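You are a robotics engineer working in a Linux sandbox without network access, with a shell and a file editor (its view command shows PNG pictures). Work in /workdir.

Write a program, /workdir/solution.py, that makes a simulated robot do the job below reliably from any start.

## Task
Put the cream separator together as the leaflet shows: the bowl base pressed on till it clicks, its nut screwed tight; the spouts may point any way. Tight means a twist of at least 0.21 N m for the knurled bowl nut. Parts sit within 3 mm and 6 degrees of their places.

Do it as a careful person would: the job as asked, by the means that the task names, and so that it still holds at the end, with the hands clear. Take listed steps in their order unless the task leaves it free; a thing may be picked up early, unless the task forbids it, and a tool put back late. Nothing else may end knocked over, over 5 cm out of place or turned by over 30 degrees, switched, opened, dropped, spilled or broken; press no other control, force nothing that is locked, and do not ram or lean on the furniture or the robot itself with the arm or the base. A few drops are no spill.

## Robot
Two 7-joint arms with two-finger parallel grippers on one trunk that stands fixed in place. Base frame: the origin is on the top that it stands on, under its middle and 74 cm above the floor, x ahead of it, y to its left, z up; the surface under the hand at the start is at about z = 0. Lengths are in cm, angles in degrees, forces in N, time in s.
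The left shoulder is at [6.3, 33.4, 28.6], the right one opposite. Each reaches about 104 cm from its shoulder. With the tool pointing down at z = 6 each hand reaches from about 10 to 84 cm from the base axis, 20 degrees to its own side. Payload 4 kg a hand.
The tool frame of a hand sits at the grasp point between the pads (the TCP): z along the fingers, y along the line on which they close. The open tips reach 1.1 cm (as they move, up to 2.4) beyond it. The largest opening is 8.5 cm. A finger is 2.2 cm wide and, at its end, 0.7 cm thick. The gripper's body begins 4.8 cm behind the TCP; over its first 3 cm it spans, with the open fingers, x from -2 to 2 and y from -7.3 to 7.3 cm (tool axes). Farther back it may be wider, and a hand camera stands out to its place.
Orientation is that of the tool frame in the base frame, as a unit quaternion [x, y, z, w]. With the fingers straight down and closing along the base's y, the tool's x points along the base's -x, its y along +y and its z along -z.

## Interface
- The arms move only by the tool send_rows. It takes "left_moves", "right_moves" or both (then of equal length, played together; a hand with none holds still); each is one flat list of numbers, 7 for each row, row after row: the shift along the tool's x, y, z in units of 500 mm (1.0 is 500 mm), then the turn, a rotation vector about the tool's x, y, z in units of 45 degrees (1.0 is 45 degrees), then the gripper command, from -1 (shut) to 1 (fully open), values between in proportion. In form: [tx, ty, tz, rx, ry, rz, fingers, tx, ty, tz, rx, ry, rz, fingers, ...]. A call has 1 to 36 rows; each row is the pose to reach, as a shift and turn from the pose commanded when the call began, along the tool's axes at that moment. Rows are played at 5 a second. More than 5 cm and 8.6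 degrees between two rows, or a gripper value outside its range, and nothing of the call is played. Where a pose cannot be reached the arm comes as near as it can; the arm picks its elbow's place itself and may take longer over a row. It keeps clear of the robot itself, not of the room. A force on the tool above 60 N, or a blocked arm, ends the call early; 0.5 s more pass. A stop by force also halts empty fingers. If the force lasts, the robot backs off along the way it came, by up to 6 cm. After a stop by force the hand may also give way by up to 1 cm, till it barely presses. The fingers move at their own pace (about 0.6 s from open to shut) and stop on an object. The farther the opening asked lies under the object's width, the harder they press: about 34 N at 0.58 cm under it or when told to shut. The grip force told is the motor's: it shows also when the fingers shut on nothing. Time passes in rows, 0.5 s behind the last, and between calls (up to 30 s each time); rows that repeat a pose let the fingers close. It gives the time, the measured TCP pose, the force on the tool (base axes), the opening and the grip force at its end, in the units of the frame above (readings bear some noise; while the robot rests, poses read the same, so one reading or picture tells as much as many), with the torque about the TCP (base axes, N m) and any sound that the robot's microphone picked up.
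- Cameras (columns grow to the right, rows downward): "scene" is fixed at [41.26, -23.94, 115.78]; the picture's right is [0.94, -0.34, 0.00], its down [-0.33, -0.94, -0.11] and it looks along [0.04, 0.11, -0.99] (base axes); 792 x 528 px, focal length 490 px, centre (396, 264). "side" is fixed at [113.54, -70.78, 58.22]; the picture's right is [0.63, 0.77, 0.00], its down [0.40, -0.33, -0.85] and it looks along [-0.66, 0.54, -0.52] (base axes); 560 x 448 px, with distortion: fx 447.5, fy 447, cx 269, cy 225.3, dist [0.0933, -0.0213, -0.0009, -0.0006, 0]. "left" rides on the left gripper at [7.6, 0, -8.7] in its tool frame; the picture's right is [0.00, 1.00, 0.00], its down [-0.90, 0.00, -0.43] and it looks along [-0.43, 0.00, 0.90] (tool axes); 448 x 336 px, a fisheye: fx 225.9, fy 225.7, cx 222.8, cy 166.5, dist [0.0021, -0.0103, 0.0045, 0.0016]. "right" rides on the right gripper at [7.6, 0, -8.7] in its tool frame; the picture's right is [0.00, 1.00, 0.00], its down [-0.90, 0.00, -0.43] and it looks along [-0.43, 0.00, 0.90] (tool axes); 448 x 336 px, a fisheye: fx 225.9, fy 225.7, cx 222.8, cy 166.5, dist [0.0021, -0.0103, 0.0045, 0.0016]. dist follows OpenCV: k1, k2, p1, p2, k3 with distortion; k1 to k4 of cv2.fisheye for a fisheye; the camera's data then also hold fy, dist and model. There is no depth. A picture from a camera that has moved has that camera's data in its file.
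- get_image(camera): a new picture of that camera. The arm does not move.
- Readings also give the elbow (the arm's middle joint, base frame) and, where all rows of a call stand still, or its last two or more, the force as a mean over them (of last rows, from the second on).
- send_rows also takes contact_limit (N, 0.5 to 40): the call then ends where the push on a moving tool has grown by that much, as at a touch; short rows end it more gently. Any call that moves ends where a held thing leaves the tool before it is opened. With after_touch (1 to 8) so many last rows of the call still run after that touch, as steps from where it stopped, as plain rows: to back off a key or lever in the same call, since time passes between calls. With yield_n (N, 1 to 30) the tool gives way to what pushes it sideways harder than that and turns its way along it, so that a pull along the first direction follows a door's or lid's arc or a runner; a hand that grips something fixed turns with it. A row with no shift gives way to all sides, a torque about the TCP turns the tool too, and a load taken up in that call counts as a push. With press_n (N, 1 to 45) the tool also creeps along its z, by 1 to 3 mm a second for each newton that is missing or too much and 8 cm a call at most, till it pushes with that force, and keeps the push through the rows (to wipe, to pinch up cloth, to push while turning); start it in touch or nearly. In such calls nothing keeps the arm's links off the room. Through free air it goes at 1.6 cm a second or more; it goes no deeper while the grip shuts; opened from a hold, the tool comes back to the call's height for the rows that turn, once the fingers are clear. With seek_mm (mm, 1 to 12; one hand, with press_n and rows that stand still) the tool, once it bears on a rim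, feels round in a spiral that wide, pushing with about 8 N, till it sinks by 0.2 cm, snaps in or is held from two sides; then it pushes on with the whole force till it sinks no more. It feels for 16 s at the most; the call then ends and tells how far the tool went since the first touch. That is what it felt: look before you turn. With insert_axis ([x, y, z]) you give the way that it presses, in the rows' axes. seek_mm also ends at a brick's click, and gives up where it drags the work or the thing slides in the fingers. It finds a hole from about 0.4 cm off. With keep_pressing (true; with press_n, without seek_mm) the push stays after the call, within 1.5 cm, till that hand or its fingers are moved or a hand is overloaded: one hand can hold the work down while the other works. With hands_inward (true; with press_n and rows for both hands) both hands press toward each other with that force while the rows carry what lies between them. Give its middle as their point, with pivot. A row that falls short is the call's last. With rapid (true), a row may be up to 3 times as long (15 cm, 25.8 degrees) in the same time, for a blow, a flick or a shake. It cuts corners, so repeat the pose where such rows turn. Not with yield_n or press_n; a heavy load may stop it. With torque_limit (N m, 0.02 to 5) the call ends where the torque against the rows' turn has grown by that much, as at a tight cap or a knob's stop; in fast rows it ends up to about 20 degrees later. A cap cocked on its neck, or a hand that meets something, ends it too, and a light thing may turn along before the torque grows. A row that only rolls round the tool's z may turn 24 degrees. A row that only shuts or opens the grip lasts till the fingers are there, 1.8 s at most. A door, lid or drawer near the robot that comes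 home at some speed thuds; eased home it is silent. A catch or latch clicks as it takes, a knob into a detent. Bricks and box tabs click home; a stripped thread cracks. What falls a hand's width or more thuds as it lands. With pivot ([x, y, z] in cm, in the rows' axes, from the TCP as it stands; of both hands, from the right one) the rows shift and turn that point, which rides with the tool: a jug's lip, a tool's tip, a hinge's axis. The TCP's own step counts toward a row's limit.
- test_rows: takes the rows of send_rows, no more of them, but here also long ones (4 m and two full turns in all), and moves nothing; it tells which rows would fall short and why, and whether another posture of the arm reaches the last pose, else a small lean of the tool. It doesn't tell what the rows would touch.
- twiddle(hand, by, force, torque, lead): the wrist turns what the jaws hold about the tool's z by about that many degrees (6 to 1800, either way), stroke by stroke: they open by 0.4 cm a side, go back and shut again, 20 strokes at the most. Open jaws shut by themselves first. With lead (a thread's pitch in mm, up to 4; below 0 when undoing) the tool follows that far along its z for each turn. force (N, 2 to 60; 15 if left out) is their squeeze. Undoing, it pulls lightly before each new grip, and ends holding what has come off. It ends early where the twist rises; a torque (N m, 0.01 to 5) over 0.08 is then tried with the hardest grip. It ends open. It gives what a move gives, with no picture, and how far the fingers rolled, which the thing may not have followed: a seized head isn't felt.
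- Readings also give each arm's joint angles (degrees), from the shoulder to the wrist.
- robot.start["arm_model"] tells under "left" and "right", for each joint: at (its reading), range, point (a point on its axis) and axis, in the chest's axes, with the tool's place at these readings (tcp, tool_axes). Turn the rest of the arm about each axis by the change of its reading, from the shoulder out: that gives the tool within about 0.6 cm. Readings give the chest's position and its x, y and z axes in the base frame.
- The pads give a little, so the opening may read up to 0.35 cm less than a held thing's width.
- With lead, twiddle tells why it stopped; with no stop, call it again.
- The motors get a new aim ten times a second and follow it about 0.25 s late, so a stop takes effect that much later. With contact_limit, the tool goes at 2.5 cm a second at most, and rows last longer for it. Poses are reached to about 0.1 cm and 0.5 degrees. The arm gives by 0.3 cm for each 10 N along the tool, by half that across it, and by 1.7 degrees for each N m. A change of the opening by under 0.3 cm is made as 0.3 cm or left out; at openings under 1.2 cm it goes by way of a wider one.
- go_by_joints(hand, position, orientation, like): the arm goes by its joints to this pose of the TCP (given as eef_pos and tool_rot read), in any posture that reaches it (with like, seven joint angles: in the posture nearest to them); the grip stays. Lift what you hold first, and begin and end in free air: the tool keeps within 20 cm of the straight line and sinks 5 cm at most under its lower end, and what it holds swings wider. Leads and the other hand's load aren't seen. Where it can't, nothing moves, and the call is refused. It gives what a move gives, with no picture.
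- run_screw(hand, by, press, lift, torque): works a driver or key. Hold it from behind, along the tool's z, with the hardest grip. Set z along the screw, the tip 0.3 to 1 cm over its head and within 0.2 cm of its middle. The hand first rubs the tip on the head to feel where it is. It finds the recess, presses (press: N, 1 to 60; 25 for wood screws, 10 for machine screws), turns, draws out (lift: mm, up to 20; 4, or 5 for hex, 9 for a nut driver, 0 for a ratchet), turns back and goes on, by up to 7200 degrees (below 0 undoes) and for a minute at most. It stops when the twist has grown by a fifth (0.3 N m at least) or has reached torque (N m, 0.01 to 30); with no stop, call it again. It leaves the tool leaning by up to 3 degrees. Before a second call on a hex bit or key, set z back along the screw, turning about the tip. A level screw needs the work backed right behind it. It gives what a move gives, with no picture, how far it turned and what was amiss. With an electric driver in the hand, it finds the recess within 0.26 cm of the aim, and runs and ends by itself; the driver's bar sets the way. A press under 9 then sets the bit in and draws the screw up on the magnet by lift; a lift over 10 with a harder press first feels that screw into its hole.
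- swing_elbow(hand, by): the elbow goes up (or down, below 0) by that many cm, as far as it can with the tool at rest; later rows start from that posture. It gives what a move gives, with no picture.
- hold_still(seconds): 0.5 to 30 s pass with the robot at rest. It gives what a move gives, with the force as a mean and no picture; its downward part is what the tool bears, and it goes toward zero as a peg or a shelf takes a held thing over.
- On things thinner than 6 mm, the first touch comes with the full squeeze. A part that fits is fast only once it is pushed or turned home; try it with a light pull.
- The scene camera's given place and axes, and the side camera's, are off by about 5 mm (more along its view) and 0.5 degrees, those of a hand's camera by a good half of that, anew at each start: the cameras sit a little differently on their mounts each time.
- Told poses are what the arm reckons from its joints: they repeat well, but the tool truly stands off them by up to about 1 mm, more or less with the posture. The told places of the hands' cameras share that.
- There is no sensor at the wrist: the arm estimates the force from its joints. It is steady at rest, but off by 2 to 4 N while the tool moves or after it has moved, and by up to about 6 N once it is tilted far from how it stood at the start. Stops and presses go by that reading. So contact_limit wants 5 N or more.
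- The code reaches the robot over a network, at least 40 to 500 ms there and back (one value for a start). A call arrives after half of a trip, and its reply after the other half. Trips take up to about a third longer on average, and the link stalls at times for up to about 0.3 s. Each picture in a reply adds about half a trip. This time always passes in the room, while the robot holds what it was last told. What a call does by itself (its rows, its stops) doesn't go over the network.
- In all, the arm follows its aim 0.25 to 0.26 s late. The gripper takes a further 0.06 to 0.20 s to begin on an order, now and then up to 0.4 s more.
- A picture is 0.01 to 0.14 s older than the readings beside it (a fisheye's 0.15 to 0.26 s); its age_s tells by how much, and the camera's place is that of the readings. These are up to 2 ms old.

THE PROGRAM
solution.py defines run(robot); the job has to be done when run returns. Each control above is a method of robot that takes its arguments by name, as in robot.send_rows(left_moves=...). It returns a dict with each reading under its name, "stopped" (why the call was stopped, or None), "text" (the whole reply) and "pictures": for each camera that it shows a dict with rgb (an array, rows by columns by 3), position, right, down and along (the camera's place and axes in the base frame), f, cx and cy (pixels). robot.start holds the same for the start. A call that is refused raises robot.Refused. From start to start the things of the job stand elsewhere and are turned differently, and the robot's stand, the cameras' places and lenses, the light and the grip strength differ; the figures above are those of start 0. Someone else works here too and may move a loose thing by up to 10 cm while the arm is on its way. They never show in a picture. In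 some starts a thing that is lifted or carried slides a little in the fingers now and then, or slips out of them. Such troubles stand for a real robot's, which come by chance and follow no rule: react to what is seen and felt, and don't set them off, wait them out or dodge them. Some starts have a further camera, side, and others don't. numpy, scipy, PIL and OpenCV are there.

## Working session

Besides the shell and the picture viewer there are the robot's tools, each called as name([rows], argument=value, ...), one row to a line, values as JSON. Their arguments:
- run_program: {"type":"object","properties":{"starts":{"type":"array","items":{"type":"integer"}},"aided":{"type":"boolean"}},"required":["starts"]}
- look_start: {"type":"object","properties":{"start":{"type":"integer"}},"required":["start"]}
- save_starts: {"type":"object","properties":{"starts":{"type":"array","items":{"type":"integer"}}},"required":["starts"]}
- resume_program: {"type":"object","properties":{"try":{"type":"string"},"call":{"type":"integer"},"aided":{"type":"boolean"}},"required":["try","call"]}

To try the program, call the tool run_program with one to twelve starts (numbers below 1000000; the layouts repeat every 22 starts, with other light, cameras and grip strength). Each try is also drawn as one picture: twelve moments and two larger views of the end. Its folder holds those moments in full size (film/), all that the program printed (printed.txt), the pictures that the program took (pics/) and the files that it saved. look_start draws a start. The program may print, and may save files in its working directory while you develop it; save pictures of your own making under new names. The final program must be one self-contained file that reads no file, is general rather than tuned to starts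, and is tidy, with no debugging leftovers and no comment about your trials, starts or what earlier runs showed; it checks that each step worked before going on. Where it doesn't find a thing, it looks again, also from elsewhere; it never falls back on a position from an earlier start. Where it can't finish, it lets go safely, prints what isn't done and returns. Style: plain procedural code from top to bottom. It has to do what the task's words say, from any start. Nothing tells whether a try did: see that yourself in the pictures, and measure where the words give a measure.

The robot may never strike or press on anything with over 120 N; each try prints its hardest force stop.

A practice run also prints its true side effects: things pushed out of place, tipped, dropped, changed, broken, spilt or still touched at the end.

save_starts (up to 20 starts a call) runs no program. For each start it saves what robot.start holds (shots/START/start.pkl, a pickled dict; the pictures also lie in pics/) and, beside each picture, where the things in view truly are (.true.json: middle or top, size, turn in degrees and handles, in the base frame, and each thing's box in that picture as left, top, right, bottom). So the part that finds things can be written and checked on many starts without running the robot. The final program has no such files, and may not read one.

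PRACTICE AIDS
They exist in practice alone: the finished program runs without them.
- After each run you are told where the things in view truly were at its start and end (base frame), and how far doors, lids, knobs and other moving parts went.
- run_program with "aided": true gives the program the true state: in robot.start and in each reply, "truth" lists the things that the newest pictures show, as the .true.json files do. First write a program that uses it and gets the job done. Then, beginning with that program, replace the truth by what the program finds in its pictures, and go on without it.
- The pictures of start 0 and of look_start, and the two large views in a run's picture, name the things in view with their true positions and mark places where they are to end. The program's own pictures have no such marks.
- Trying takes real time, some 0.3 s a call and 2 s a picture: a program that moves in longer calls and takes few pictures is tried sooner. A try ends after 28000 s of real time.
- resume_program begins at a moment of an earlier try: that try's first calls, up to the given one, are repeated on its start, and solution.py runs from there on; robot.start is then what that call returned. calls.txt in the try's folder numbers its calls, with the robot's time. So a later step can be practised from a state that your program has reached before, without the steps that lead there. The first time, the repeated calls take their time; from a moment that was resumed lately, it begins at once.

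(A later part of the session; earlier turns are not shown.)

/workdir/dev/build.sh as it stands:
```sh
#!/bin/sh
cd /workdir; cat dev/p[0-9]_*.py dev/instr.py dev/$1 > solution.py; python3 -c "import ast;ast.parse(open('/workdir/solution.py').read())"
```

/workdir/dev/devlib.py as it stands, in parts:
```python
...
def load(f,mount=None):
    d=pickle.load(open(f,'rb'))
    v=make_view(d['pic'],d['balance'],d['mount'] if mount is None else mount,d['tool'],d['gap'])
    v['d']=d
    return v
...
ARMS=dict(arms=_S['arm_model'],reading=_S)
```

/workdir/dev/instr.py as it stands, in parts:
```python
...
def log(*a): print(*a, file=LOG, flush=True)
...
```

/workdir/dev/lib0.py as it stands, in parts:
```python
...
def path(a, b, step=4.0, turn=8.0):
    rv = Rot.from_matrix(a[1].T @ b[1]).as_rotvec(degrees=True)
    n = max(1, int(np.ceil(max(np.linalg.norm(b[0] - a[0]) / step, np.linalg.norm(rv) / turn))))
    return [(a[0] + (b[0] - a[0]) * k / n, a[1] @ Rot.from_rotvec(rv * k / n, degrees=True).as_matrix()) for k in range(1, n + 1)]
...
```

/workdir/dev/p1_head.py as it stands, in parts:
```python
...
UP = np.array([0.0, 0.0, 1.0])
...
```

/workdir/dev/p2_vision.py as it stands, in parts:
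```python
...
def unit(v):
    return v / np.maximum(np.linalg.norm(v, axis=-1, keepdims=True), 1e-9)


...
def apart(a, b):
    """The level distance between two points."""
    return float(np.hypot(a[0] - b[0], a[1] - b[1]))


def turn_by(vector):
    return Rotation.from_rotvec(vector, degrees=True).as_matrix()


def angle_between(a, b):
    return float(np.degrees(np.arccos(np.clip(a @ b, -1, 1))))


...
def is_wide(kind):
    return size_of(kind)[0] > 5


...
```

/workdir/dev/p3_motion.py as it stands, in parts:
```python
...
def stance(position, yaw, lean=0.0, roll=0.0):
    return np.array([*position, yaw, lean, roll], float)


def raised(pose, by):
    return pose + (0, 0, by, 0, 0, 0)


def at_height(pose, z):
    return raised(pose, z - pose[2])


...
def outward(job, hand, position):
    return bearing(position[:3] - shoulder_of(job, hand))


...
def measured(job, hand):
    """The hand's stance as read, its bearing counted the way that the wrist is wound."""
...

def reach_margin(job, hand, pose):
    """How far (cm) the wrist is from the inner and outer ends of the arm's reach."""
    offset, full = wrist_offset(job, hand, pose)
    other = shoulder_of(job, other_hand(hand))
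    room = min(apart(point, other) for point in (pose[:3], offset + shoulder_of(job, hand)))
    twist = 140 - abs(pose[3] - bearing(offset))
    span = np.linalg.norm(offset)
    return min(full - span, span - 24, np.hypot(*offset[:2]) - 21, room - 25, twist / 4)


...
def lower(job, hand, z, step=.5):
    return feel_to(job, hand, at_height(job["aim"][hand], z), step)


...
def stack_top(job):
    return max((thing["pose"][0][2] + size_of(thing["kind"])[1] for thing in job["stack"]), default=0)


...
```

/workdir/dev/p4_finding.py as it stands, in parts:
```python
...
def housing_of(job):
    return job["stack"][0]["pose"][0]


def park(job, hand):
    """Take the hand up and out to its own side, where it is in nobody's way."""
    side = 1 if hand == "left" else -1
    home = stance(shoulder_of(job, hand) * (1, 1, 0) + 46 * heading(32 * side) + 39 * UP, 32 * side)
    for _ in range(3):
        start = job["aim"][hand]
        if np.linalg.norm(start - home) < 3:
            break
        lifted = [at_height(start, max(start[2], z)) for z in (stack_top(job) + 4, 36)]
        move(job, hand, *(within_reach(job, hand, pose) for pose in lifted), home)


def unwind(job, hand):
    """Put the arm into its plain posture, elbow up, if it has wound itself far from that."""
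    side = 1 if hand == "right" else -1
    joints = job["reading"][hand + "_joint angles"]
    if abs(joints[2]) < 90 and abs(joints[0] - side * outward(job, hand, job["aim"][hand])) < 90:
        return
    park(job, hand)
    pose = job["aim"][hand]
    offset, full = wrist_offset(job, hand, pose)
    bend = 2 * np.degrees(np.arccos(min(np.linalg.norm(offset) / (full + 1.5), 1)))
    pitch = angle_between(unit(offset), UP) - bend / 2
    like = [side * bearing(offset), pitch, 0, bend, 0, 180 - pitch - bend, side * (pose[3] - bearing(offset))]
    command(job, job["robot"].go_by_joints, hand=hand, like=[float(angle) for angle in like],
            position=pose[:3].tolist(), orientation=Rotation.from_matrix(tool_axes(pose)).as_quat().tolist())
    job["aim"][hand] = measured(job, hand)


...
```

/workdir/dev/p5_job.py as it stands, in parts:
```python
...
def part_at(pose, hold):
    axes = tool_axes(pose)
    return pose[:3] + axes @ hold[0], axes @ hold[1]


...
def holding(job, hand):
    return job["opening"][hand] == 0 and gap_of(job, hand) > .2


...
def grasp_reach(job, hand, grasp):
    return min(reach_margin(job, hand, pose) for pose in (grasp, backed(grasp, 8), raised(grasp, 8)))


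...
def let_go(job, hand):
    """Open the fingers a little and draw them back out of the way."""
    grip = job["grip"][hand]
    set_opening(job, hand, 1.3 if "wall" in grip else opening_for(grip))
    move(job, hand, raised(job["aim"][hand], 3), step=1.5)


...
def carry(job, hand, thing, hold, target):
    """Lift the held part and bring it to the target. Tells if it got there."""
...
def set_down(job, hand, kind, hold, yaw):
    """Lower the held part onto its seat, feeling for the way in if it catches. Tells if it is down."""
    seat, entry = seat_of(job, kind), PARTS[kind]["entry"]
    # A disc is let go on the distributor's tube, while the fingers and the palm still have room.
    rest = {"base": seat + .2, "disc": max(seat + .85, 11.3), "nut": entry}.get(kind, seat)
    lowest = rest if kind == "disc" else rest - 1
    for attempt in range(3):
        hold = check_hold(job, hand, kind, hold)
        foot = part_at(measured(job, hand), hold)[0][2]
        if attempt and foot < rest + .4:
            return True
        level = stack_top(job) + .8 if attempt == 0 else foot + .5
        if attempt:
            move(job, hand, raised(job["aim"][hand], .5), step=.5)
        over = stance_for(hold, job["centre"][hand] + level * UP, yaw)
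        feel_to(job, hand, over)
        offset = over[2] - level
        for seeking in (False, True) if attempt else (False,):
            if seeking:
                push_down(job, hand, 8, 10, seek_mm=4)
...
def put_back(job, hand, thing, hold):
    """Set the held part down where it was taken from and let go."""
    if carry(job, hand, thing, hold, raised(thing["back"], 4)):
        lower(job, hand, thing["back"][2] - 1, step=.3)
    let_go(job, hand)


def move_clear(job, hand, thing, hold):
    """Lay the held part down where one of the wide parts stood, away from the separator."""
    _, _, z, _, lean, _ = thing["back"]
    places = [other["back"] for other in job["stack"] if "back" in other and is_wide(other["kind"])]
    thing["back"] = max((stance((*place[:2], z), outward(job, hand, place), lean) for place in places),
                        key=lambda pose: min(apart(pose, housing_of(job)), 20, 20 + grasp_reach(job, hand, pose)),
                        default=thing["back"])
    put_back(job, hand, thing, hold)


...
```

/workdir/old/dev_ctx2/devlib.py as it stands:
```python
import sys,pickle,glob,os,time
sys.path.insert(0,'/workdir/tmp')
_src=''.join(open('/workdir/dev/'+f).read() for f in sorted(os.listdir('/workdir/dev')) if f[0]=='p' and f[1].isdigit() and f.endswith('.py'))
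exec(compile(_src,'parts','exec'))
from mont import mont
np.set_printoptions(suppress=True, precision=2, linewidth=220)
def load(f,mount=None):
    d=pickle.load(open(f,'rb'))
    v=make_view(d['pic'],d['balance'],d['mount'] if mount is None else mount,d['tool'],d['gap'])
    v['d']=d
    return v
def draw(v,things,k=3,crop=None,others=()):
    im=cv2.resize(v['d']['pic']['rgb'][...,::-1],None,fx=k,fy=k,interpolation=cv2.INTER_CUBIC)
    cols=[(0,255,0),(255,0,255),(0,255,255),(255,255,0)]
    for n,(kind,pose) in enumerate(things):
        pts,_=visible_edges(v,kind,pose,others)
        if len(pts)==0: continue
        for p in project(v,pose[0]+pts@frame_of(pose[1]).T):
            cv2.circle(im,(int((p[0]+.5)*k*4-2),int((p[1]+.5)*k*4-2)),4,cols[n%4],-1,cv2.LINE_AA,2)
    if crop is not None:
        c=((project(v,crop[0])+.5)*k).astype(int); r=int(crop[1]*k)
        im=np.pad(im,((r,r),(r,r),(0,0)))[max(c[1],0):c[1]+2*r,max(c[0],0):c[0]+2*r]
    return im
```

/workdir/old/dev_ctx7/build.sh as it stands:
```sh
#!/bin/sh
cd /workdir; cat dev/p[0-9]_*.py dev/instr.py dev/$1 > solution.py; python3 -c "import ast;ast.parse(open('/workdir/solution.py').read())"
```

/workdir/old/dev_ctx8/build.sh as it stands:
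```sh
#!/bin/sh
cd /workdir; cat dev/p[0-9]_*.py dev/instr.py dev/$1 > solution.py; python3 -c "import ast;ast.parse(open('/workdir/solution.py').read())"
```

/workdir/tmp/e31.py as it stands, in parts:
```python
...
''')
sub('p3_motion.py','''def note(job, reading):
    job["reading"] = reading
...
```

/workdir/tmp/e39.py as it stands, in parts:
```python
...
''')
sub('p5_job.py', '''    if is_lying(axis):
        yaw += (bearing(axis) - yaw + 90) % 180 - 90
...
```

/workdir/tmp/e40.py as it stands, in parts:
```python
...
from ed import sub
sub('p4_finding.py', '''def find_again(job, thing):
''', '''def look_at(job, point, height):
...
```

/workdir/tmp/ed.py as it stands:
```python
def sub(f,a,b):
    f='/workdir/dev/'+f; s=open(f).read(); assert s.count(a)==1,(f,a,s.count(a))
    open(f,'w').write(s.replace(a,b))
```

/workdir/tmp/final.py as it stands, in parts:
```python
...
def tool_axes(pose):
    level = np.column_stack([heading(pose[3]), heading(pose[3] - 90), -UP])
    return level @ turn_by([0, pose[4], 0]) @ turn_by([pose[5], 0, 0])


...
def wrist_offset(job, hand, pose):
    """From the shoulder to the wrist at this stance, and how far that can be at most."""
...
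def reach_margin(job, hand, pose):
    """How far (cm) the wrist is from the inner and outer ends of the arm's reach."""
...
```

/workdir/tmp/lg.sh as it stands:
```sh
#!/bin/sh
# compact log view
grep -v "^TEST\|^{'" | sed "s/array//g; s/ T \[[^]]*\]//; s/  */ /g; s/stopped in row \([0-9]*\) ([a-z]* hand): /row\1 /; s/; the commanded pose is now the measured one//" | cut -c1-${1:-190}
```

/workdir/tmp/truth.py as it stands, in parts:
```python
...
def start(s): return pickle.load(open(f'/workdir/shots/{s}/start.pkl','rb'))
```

```bash
cd /workdir && grep "^  #\(15\|20\|22\|23\|24\|28\|34\|36\|63\) " runs/025_start144/log.txt | sed 's/ T \[[^]]*\]//; s/  */ /g' | cut -c1-520; python3 - <<'EOF'
import pickle,numpy as np
S=pickle.load(open('shots/0/start.pkl','rb'))
for h in ('left','right'): print(h,S['arm_model'][h]['range'])
EOF
grep -B3 -m1 "SHORT right \[ 44.76" runs/024_start145/log.txt | sed 's/ T \[[^]]*\]//; s/  */ /g' | cut -c1-420
```

```text
 #15 t=496.6 r [ 49.91 -12.15 5.38 -21.08 -19.91 -0.07] F [-1.2, 0.4, -1.8] gap 8.51 0.0 J [ 3 54 -27 79 9 65 -49] 
 #20 t=504.5 r [ 48.81 -11.73 2.13 -20.46 -19.8 0.06] F [0.4, 2.3, -0.5] gap 7.33 35.7 J [ 4 57 -27 82 11 60 -50] 
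 #22 t=507.0 r [ 49.75 -11.95 4.59 -20.47 -19.91 0.04] F [-0.2, 0.7, -1.4] gap 7.33 36.1 J [ 3 55 -28 80 10 64 -49] 
 #23 t=512.2 r [ 38.43 9.37 31.09 44.22 -18.81 0.19] F [0.8, 0.2, -1.1] gap 7.33 35.8 J [ 48 50 -12 31 5 117 -11] ['right hand out of reach, approached as far as the arm can: row 17 (row 17: joint 6 at its end (1 is at the shoulder); short by 1.9 cm and 5.0 degrees)']
 #24 t=513.4 r [ 38.37 9.36 31.5 44.22 -18.81 0.19] F [0.3, 0.3, -1.3] gap 7.33 35.6 J [ 50 50 -6 31 1 118 -9] ['right hand out of reach, approached as far as the arm can: row 2 (row 2: joint 6 at its end (1 is at the shoulder); short by 0.9 cm and 0.0 degrees)']
 #28 t=518.1 r [ 38.09 8.92 33.11 44.26 -17.36 0.36] F [0.5, 0.0, 0.1] gap 8.48 0.1 J [ 48 48 -10 32 4 118 -11] ['right hand out of reach, approached as far as the arm can: row 1 (row 1: joint 6 at its end (1 is at the shoulder); short by 1.7 cm and 1.0 degrees)']
 #34 t=552.5 r [ 37.95 8.72 34.13 44.4 -16.66 0.59] F [-0.2, 2.3, -1.8] gap 8.48 0.1 J [ 50 47 -5 32 0 118 -9] ['right hand out of reach, approached as far as the arm can: row 1 (row 1: joint 6 at its end (1 is at the shoulder); short by 2.0 cm and 0.0 degrees)']
 #36 t=554.6 r [ 37.98 8.66 34.87 44.36 -15.89 0.64] F [-0.2, 1.3, 0.6] gap 8.48 0.0 J [ 48 46 -10 32 4 118 -11] ['right hand out of reach, approached as far as the arm can: row 1 (row 1: joint 6 at its end (1 is at the shoulder); short by 1.1 cm and 1.0 degrees)']
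 #63 t=603.1 r [ 43.27 7.53 18.89 26.25 -26.74 -4.18] F [1.7, 0.7, -3.8] gap 8.48 0.0 J [ 42 64 -11 29 4 114 -22] ['right hand out of reach, approached as far as the arm can: row 2 (row 2: joint 6 at its end (1 is at the shoulder); short by 3.0 cm and 1.0 degrees)', 'stops so far: 5, the hardest at 68 N', 'stopped in row 3 (right hand): the arm was blocked (hand on the other arm); the commanded pose is now the measured one']
left [[-175.0, 175.0], [-126.0, 126.0], [-175.0, 175.0], [2.0, 145.0], [-175.0, 175.0], [-117.0, 117.0], [-175.0, 175.0]]
right [[-175.0, 175.0], [-126.0, 126.0], [-175.0, 175.0], [2.0, 145.0], [-175.0, 175.0], [-117.0, 117.0], [-175.0, 175.0]]
 SHORT right [ 16.35 -41.02 20. 13.01 -9.96 11.21]
likeliest base [(array([ 5.3 , -29.6 , 8.69]), array([ 0.26, -0.41, -0.88]), 0.28), (array([ 40.99, -30.12, 6.45]), array([0., 0., 1.]), 0.0), (array([ 13.74, -39.55, 8.25]), array([-0.03, 0.01, -1. ]), 0.0)]
 #84 t=320.9 r [ 14.3 -19.09 24.14 127.45 -6.54 5.73] F [-0.6, 0.3, 0.0] gap 8.52 0.0 J [-175 -60 47 130 31 101 -24] ["right hand out of reach, approached as far as the arm can: row 1 (row 1: the arm would meet the robot's body; short by 1.2 cm and 0.0 degrees)"]
 SHORT right [ 44.76 -57.86 39. -32. 0. 0. ]
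```

```bash
cd /workdir && cat > tmp/t38.py <<'EOF'
exec(open('/workdir/dev/devlib.py').read())
import re
job=dict(ARMS)
rows=[]
for f in sorted(glob.glob('/workdir/runs/02[0245]*/log.txt')):
    for l in open(f):
        m=re.match(r'  #\d+ t=\S+ ([lr]) \[([^\]]*)\].* J \[([^\]]*)\]',l)
        if not m: continue
        hand='left' if m.group(1)=='l' else 'right'; pose=np.array(m.group(2).split(),float); J=np.array(m.group(3).split(),float)
        offset,full=wrist_offset(job,hand,pose); span=np.linalg.norm(offset)
        bend=np.degrees(np.arccos(min(span/(full+1.5),1)))
        fore=turn_by(bend*unit(np.cross(UP,offset)))@unit(offset)
        rows.append((angle_between(fore,tool_axes(pose)[:,2]),abs(J[5]),J[2],J[3],2*bend,reach_margin(job,hand,pose),'joint 6' in l,f[14:26],pose))
a=np.array([r[:7] for r in rows],float)
print(len(a))
for lo in range(40,130,10):
    s=(a[:,0]>=lo)&(a[:,0]<lo+10)
    if s.any(): print(lo,s.sum(),'true-model',np.percentile(a[s,1]-a[s,0],[0,5,50,95,100]),'J4-model',np.median(a[s,3]-a[s,4]),'limit',a[s,6].sum())
for r in rows:
    if r[1]>108 and not r[7].startswith('025'): print(r[7],np.round(r[:7],1),r[8])
EOF
python3 tmp/t38.py | head -50
```

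```text
8061
40 785 true-model [-26.16 -22.33 -12.73  -6.19   5.52] J4-model 1.6913980513200642 limit 0.0
50 2348 true-model [-25.18 -17.    -9.92  -4.14  12.04] J4-model 1.2399724750224337 limit 0.0
60 2703 true-model [-24.02 -16.63 -10.38  -3.15  11.61] J4-model 1.3454332435722733 limit 0.0
70 992 true-model [-20.02 -16.8  -10.83  -2.12  44.92] J4-model 1.7176412972700632 limit 0.0
80 714 true-model [-20.74 -14.6   -8.91  -0.52  37.55] J4-model 1.3385087427902747 limit 0.0
90 379 true-model [-47.13 -12.41  -5.12  -1.07  13.43] J4-model 1.039198106808307 limit 0.0
100 19 true-model [-42.57 -16.93  -4.03  -2.8   -2.39] J4-model 0.9710835056897338 limit 0.0
110 4 true-model [-15.08 -13.43  -4.    -2.89  -2.7 ] J4-model 2.0878422213865306 limit 2.0
120 18 true-model [-4.07 -4.02 -3.65 -3.17 -3.02] J4-model 2.44860711230028 limit 17.0
020_start104 [ 98.9 110.  -86.   65.   66.5  10.5   0. ] [ 44.76 -57.38  38.98 -31.32   0.17  -0.19]
022_start120 [ 99.2 110.  -88.   65.   65.9  10.3   0. ] [ 44.97 -57.32  39.06 -31.21   0.06  -0.22]
022_start121 [ 99.  109.  -89.   65.   66.3  10.5   0. ] [ 44.73 -57.43  39.03 -31.21   0.09  -0.33]
024_start140 [112.7 110.   21.   42.   40.5   3.1   0. ] [45.64  1.87 44.83 19.7   0.34 -0.06]
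024_start142 [ 98.8 110.  -88.   65.   66.4  10.5   0. ] [ 44.94 -57.25  38.86 -31.1    0.05   0.25]
024_start145 [ 98.6 112.  -83.   65.   66.6  10.6   0. ] [ 44.67 -57.69  39.02 -32.16   0.49  -0.46]
024_start148 [ 99.  110.  -86.   65.   66.   10.4   0. ] [ 45.01 -57.34  39.05 -30.85   0.22   0.06]
024_start148 [ 73.1 118.   41.  131.  127.1   3.    0. ] [ 22.05 -18.51  20.05  32.82  -2.68  -4.23]
024_start148 [ 73.1 118.   42.  131.  127.2   2.9   0. ] [ 22.04 -18.51  20.06  32.82  -2.57  -4.26]
024_start148 [ 74.6 118.   41.  130.  126.3   2.8   0. ] [ 21.89 -18.46  20.86  32.82  -2.54  -4.15]
024_start148 [ 76.3 117.   41.  130.  125.5   2.6   0. ] [ 21.69 -18.42  21.79  32.83  -2.2   -4.61]
024_start148 [ 77.8 118.   40.  128.  124.5   2.6   0. ] [ 21.52 -18.35  22.6   32.82  -2.31  -4.58]
024_start148 [ 77.8 118.   40.  128.  124.5   2.6   0. ] [ 21.52 -18.35  22.6   32.82  -2.31  -4.58]
024_start148 [ 77.8 117.   40.  128.  124.4   2.6   0. ] [ 21.52 -18.35  22.6   32.35  -2.29  -4.59]
024_start148 [ 77.8 117.   40.  129.  124.6   2.5   0. ] [ 21.56 -18.47  22.57  32.35  -2.18  -4.62]
024_start148 [ 79.1 118.   40.  128.  123.7   2.5   0. ] [ 21.4  -18.36  23.31  32.35  -2.18  -4.62]
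024_start148 [ 80.5 118.   40.  127.  122.9   2.3   0. ] [ 21.19 -18.28  24.05  32.36  -1.94  -5.05]
024_start148 [ 81.3 118.   39.  126.  122.3   2.3   0. ] [ 21.11 -18.23  24.53  32.36  -1.94  -5.05]
024_start148 [ 81.4 118.   39.  126.  122.4   2.2   0. ] [ 21.08 -18.36  24.53  32.36  -1.94  -5.05]
024_start148 [ 81.4 117.   39.  126.  122.6   2.    0. ] [ 20.91 -18.38  24.51  32.83  -1.93  -4.93]
024_start148 [ 81.4 117.   39.  126.  122.6   2.    0. ] [ 20.91 -18.37  24.5   32.83  -1.93  -4.93]
024_start148 [ 83.  118.   38.  125.  121.4   2.    0. ] [ 20.82 -18.34  25.42  32.83  -1.93  -4.93]
024_start148 [ 83.7 118.   38.  125.  120.8   2.    0. ] [ 20.68 -18.22  25.83  32.83  -1.93  -4.93]
024_start148 [ 84.4 118.   39.  124.  120.4   2.    0. ] [ 20.58 -18.21  26.19  32.83  -1.93  -4.93]
```

```bash
cd /workdir && cat > tmp/e41.py <<'EOF'
import sys; sys.path.insert(0,'tmp')
from ed import sub
sub('p3_motion.py', '''def reach_margin(job, hand, pose):
    """How far (cm) the wrist is from the inner and outer ends of the arm's reach."""
''', '''def elbow_bend(offset, full):
    return 2 * np.degrees(np.arccos(min(np.linalg.norm(offset) / (full + 1.5), 1)))


def reach_margin(job, hand, pose):
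    """How far (cm) the wrist is from the ends of the arm's reach and of its own joints."""
''')
sub('p3_motion.py', '''    span = np.linalg.norm(offset)
    return min(full - span, span - 24, np.hypot(*offset[:2]) - 21, room - 25, twist / 4)
''', '''    forearm = turn_by(elbow_bend(offset, full) / 2 * unit(np.cross(UP, offset))) @ unit(offset)
    flex = 116 - angle_between(forearm, tool_axes(pose)[:, 2])
    span = np.linalg.norm(offset)
    return min(full - span, span - 24, np.hypot(*offset[:2]) - 21, room - 25, twist / 4, flex / 2)
''')
sub('p4_finding.py', '''    bend = 2 * np.degrees(np.arccos(min(np.linalg.norm(offset) / (full + 1.5), 1)))
''', '''    bend = elbow_bend(offset, full)
''')
sub('p4_finding.py', '''    for _ in range(3):
        start = job["aim"][hand]
        if np.linalg.norm(start - home) < 3:
            break
        lifted''', '''    for attempt in range(3):
        start = job["aim"][hand]
        if np.linalg.norm(start - home) < 3:
            break
        start = stance(start[:3], start[3]) if attempt else start
        lifted''')
sub('p5_job.py', '''    """Set the held part down where it was taken from and let go."""
    if carry(job, hand, thing, hold, raised(thing["back"], 4)):
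        lower(job, hand, thing["back"][2] - 1, step=.3)
    let_go(job, hand)
''', '''    """Set the held part down where it was taken from, or as near as the hand gets, and let go."""
    carry(job, hand, thing, hold, raised(thing["back"], 4))
    if holding(job, hand):
        lower(job, hand, thing["back"][2] - 1, step=.3)
        thing["pose"] = part_at(measured(job, hand), hold)
    let_go(job, hand)
''')
sub('p5_job.py', '''    _, _, z, _, lean, _ = thing["back"]
    places = [other["back"] for other in job["stack"] if "back" in other and is_wide(other["kind"])]
    thing["back"] = max((stance((*place[:2], z), outward(job, hand, place), lean) for place in places),
                        key=lambda pose: min(apart(pose, housing_of(job)), 20, 20 + grasp_reach(job, hand, pose)),
                        default=thing["back"])
    put_back(job, hand, thing, hold)
''', '''    def merit(pose):
        distance = apart(pose, housing_of(job))
        return min(distance, 20, 15 + reach_margin(job, hand, at_height(pose, stack_top(job) + 5))) - distance / 50

    places = [other["back"][:2] for other in job["stack"] if "back" in other and is_wide(other["kind"])]
    stances = [stance((*place, thing["back"][2]), outward(job, hand, np.r_[place, 0])) for place in places]
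    thing["back"] = max(stances, key=merit, default=thing["back"])
    put_back(job, hand, thing, hold)
''')
EOF
python3 tmp/e41.py; sh dev/build.sh e7.py
```

```text
(no output)
```

resume_program(try="024_start144", call=188, aided=true)

```text
start 144: the program ran to its end; ended at 723 s after 84 calls; force stops 0; side effects: none; picture: runs/026_start144/film.png
truly, at the start (base frame, cm): bowl distributor middle [43.9, -35.5, 3.0], turned 126.0 degrees; bowl disc middle [75.7, -27.2, 3.5], turned 135.0 degrees; bowl disc middle [70.4, -21.9, 3.5], turned 135.0 degrees; bowl disc middle [65.1, -16.6, 3.5], turned 135.0 degrees; bowl disc middle [59.8, -11.3, 3.5], turned 135.0 degrees; bowl disc middle [70.3, -32.5, 3.5], turned 135.0 degrees; bowl disc middle [65.0, -27.2, 3.5], turned 135.0 degrees; bowl disc middle [59.7, -21.9, 3.5], turned 135.0 degrees; necked disc middle [53.9, -39.2, 1.7], turned 126.0 degrees; bowl hood middle [67.0, -43.7, 3.9], turned 121.0 degrees; skim milk spout middle [42.1, 7.9, 3.7], turned -53.0 degrees; cream spout middle [22.7, 25.5, 2.4], turned -44.0 degrees; float chamber middle [17.0, -7.7, 1.7], turned 122.0 degrees; milk float middle [51.1, -5.8, 1.2], turned 117.0 degrees; milk tank middle [10.2, 13.5, 3.6], turned 139.0 degrees; tap plug middle [54.4, -16.6, 5.1], turned 135.0 degrees
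truly, at the end (base frame, cm): bowl distributor middle [43.9, -35.5, 3.0], turned 126.0 degrees; bowl disc middle [75.7, -27.2, 3.5], turned 135.0 degrees; bowl disc middle [70.4, -21.9, 3.5], turned 135.0 degrees; bowl disc middle [65.1, -16.6, 3.5], turned 135.0 degrees; bowl disc middle [59.8, -11.3, 3.5], turned 135.0 degrees; bowl disc middle [70.3, -32.5, 3.5], turned 135.0 degrees; bowl disc middle [65.0, -27.2, 3.5], turned 135.0 degrees; bowl disc middle [59.7, -21.9, 3.5], turned 135.0 degrees; necked disc middle [53.9, -39.2, 1.7], turned 126.0 degrees; bowl hood middle [67.0, -43.7, 3.9], turned 121.0 degrees; skim milk spout middle [36.9, -11.5, 9.3], turned -150.0 degrees; cream spout middle [36.9, -11.4, 14.8], turned -151.0 degrees; float chamber middle [39.6, -9.8, 18.3], turned 130.0 degrees; milk float middle [39.5, -9.8, 18.7], turned 42.0 degrees; milk tank middle [39.7, -9.8, 23.0], turned 165.0 degrees; tap plug middle [39.7, -9.9, 24.1], turned -111.0 degrees
tap plug True
```

```bash
cd /workdir && grep -v "^  #" runs/026_start144/log.txt | tmp/lg.sh 150 | head -40
cat > dev/plan.py <<'EOF'
BOWL = ['base','distributor','disc','necked disc','hood','nut']
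UPPER = ['skim spout','cream spout','float chamber','float','tank','tap plug']
PLANS = {150+i: dict(drop=['base'], stop='disc', rows=r) for i, r in enumerate([(4,7),(4,7),(3,7),(5,9),(4,7),(5,9)])}
PLANS.update({156+i: dict(drop=['base','distributor','necked disc','hood'], stop='skim spout', rows=r) for i, r in enumerate([(5,12),(6,12),(4,12),(6,12)])})
EOF
sh dev/build.sh e6.py
```

```text
== fit tap plug 0
== fit tap plug 1
likeliest tap plug [(([ 49. , -10.62, 7.19]), ([-0.22, -0.52, -0.83]), 0.49), (([39.66, -9.9 , 21. ]), ([0., 0., 1.]), 0.0), (([55.31, -7.53, 1.31]), 
likeliest tap plug [(([41.48, -9.94, 20.65]), ([-0.14, -0.05, 0.99]), 0.83), (([50.04, -8.12, 1.54]), ([-0.4 , -0.91, -0.1 ]), 0.54), (([39.66, -9.9 ,
plan tap plug right [35.49 0. 0. ] 4.9
fallen (([ 41.73, -10.05, 20.99]), ([-0.13, -0.03, 0.99])) 0.16206986964962664
== fit tap plug 2
likeliest tap plug [(([49.81, -8.12, 1.02]), ([-0.36, -0.93, 0. ]), np.float64(0.53)), (([ 41.73, -10.05, 20.99]), ([-0.13, -0.03, 0.99]), 0.0), (([ 6
likeliest tap plug [(([49.81, -8.14, 1.12]), ([-0.37, -0.93, -0.03]), np.float64(0.58)), (([ 40.47, -10.42, 21.21]), ([0.12, 0.38, 0.92]), np.float64(
plan tap plug right [-21.9 -20. 0. ] -29.9
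fallen (([49.77, -8.14, 1. ]), ([-0.36, -0.93, 0.03])) 0.6074673199839401
plan tap plug right [-21.31 -20. 0. ] -29.6
fallen (([49.79, -8.14, 1.05]), ([-0.37, -0.93, 0.03])) 0.5888469280783176
 true in tool tap plug [-0.04 -0.03 1.12] tilt 90 [48.4, -11.5, 1.1]
gripped tap plug [49.79 -8.14 1.05] [49.79 -8.1 1.08] [-0.37 -0.93 0.01] 0.59 gap 7.29
== fit tap plug 3
likeliest tap plug [(([33.02, 15.68, 1.06]), ([ 0.82, -0.57, 0.02]), np.float64(0.64)), (([36.74, 12.28, 0.12]), ([0.02, 0.01, 1. ]), np.float64(0.21)
plan tap plug left [-34.56 0. 0. ] passing 5.4
fallen (([32.97, 15.67, 1.11]), ([ 0.82, -0.56, 0.03])) 0.5374813959760141
plan tap plug left [-34.41 0. 0. ] passing 5.9
fallen (([33. , 15.7 , 1.09]), ([ 0.82, -0.57, 0.03])) 0.5187490060314647
 true in tool tap plug [0.41 0.01 1.74] tilt 89 [36.0, 13.6, 1.1]
gripped tap plug [33. 15.7 1.09] [33.03 15.65 1.16] [ 0.82 -0.57 0.03] 0.58 gap 1.19
 true in tool tap plug [ 0.43 -0.02 1.74] tilt 91 [46.1, 2.5, 41.9]
steady tap plug [-0.1 0.02 0.08] match 0.72
hold tap plug (([-3.2 , 0.02, 1.68]), ([ 1. , 0. , -0.04])) shift [-0.1 0.02 0.12] turn 0.6 match 0.72
hand over 135 [ 44.91 2.94 43.12 -88.46 -1.33 45.16] [45.9 -1.45 42. -0.46 45. 89.97] (([0. , 0. , 7.58]), ([ 0., 0., -1.]))
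 true in tool tap plug [-0.04 0.01 4.06] tilt 1 [45.9, -1.5, 37.9]
steady tap plug [0.08 0.04 0.19] match 0.71
hold tap plug (([-0.04, -0.05, 7.62]), ([ 0., 0., -1.])) shift [0.01 0.03 0.19] turn 0.7 match 0.71
 true in tool tap plug [-0.04 0.03 4.15] tilt 1 [39.7, -10.0, 33.1]
steady tap plug [-0. 0.05 0.31] match 0.74
hold tap plug (([-0.04, -0.05, 7.62]), ([ 0., 0., -1.])) shift [0. 0.06 0.31] turn 0.1 match 0.74
down tap plug 0 False (([39.72, -9.89, 20.23]), ([-0., -0., 1.])) rest 20.4
seated tap plug 1 [ 0.04 0.04 -0.15] tilt 0.1 match 0.76
```

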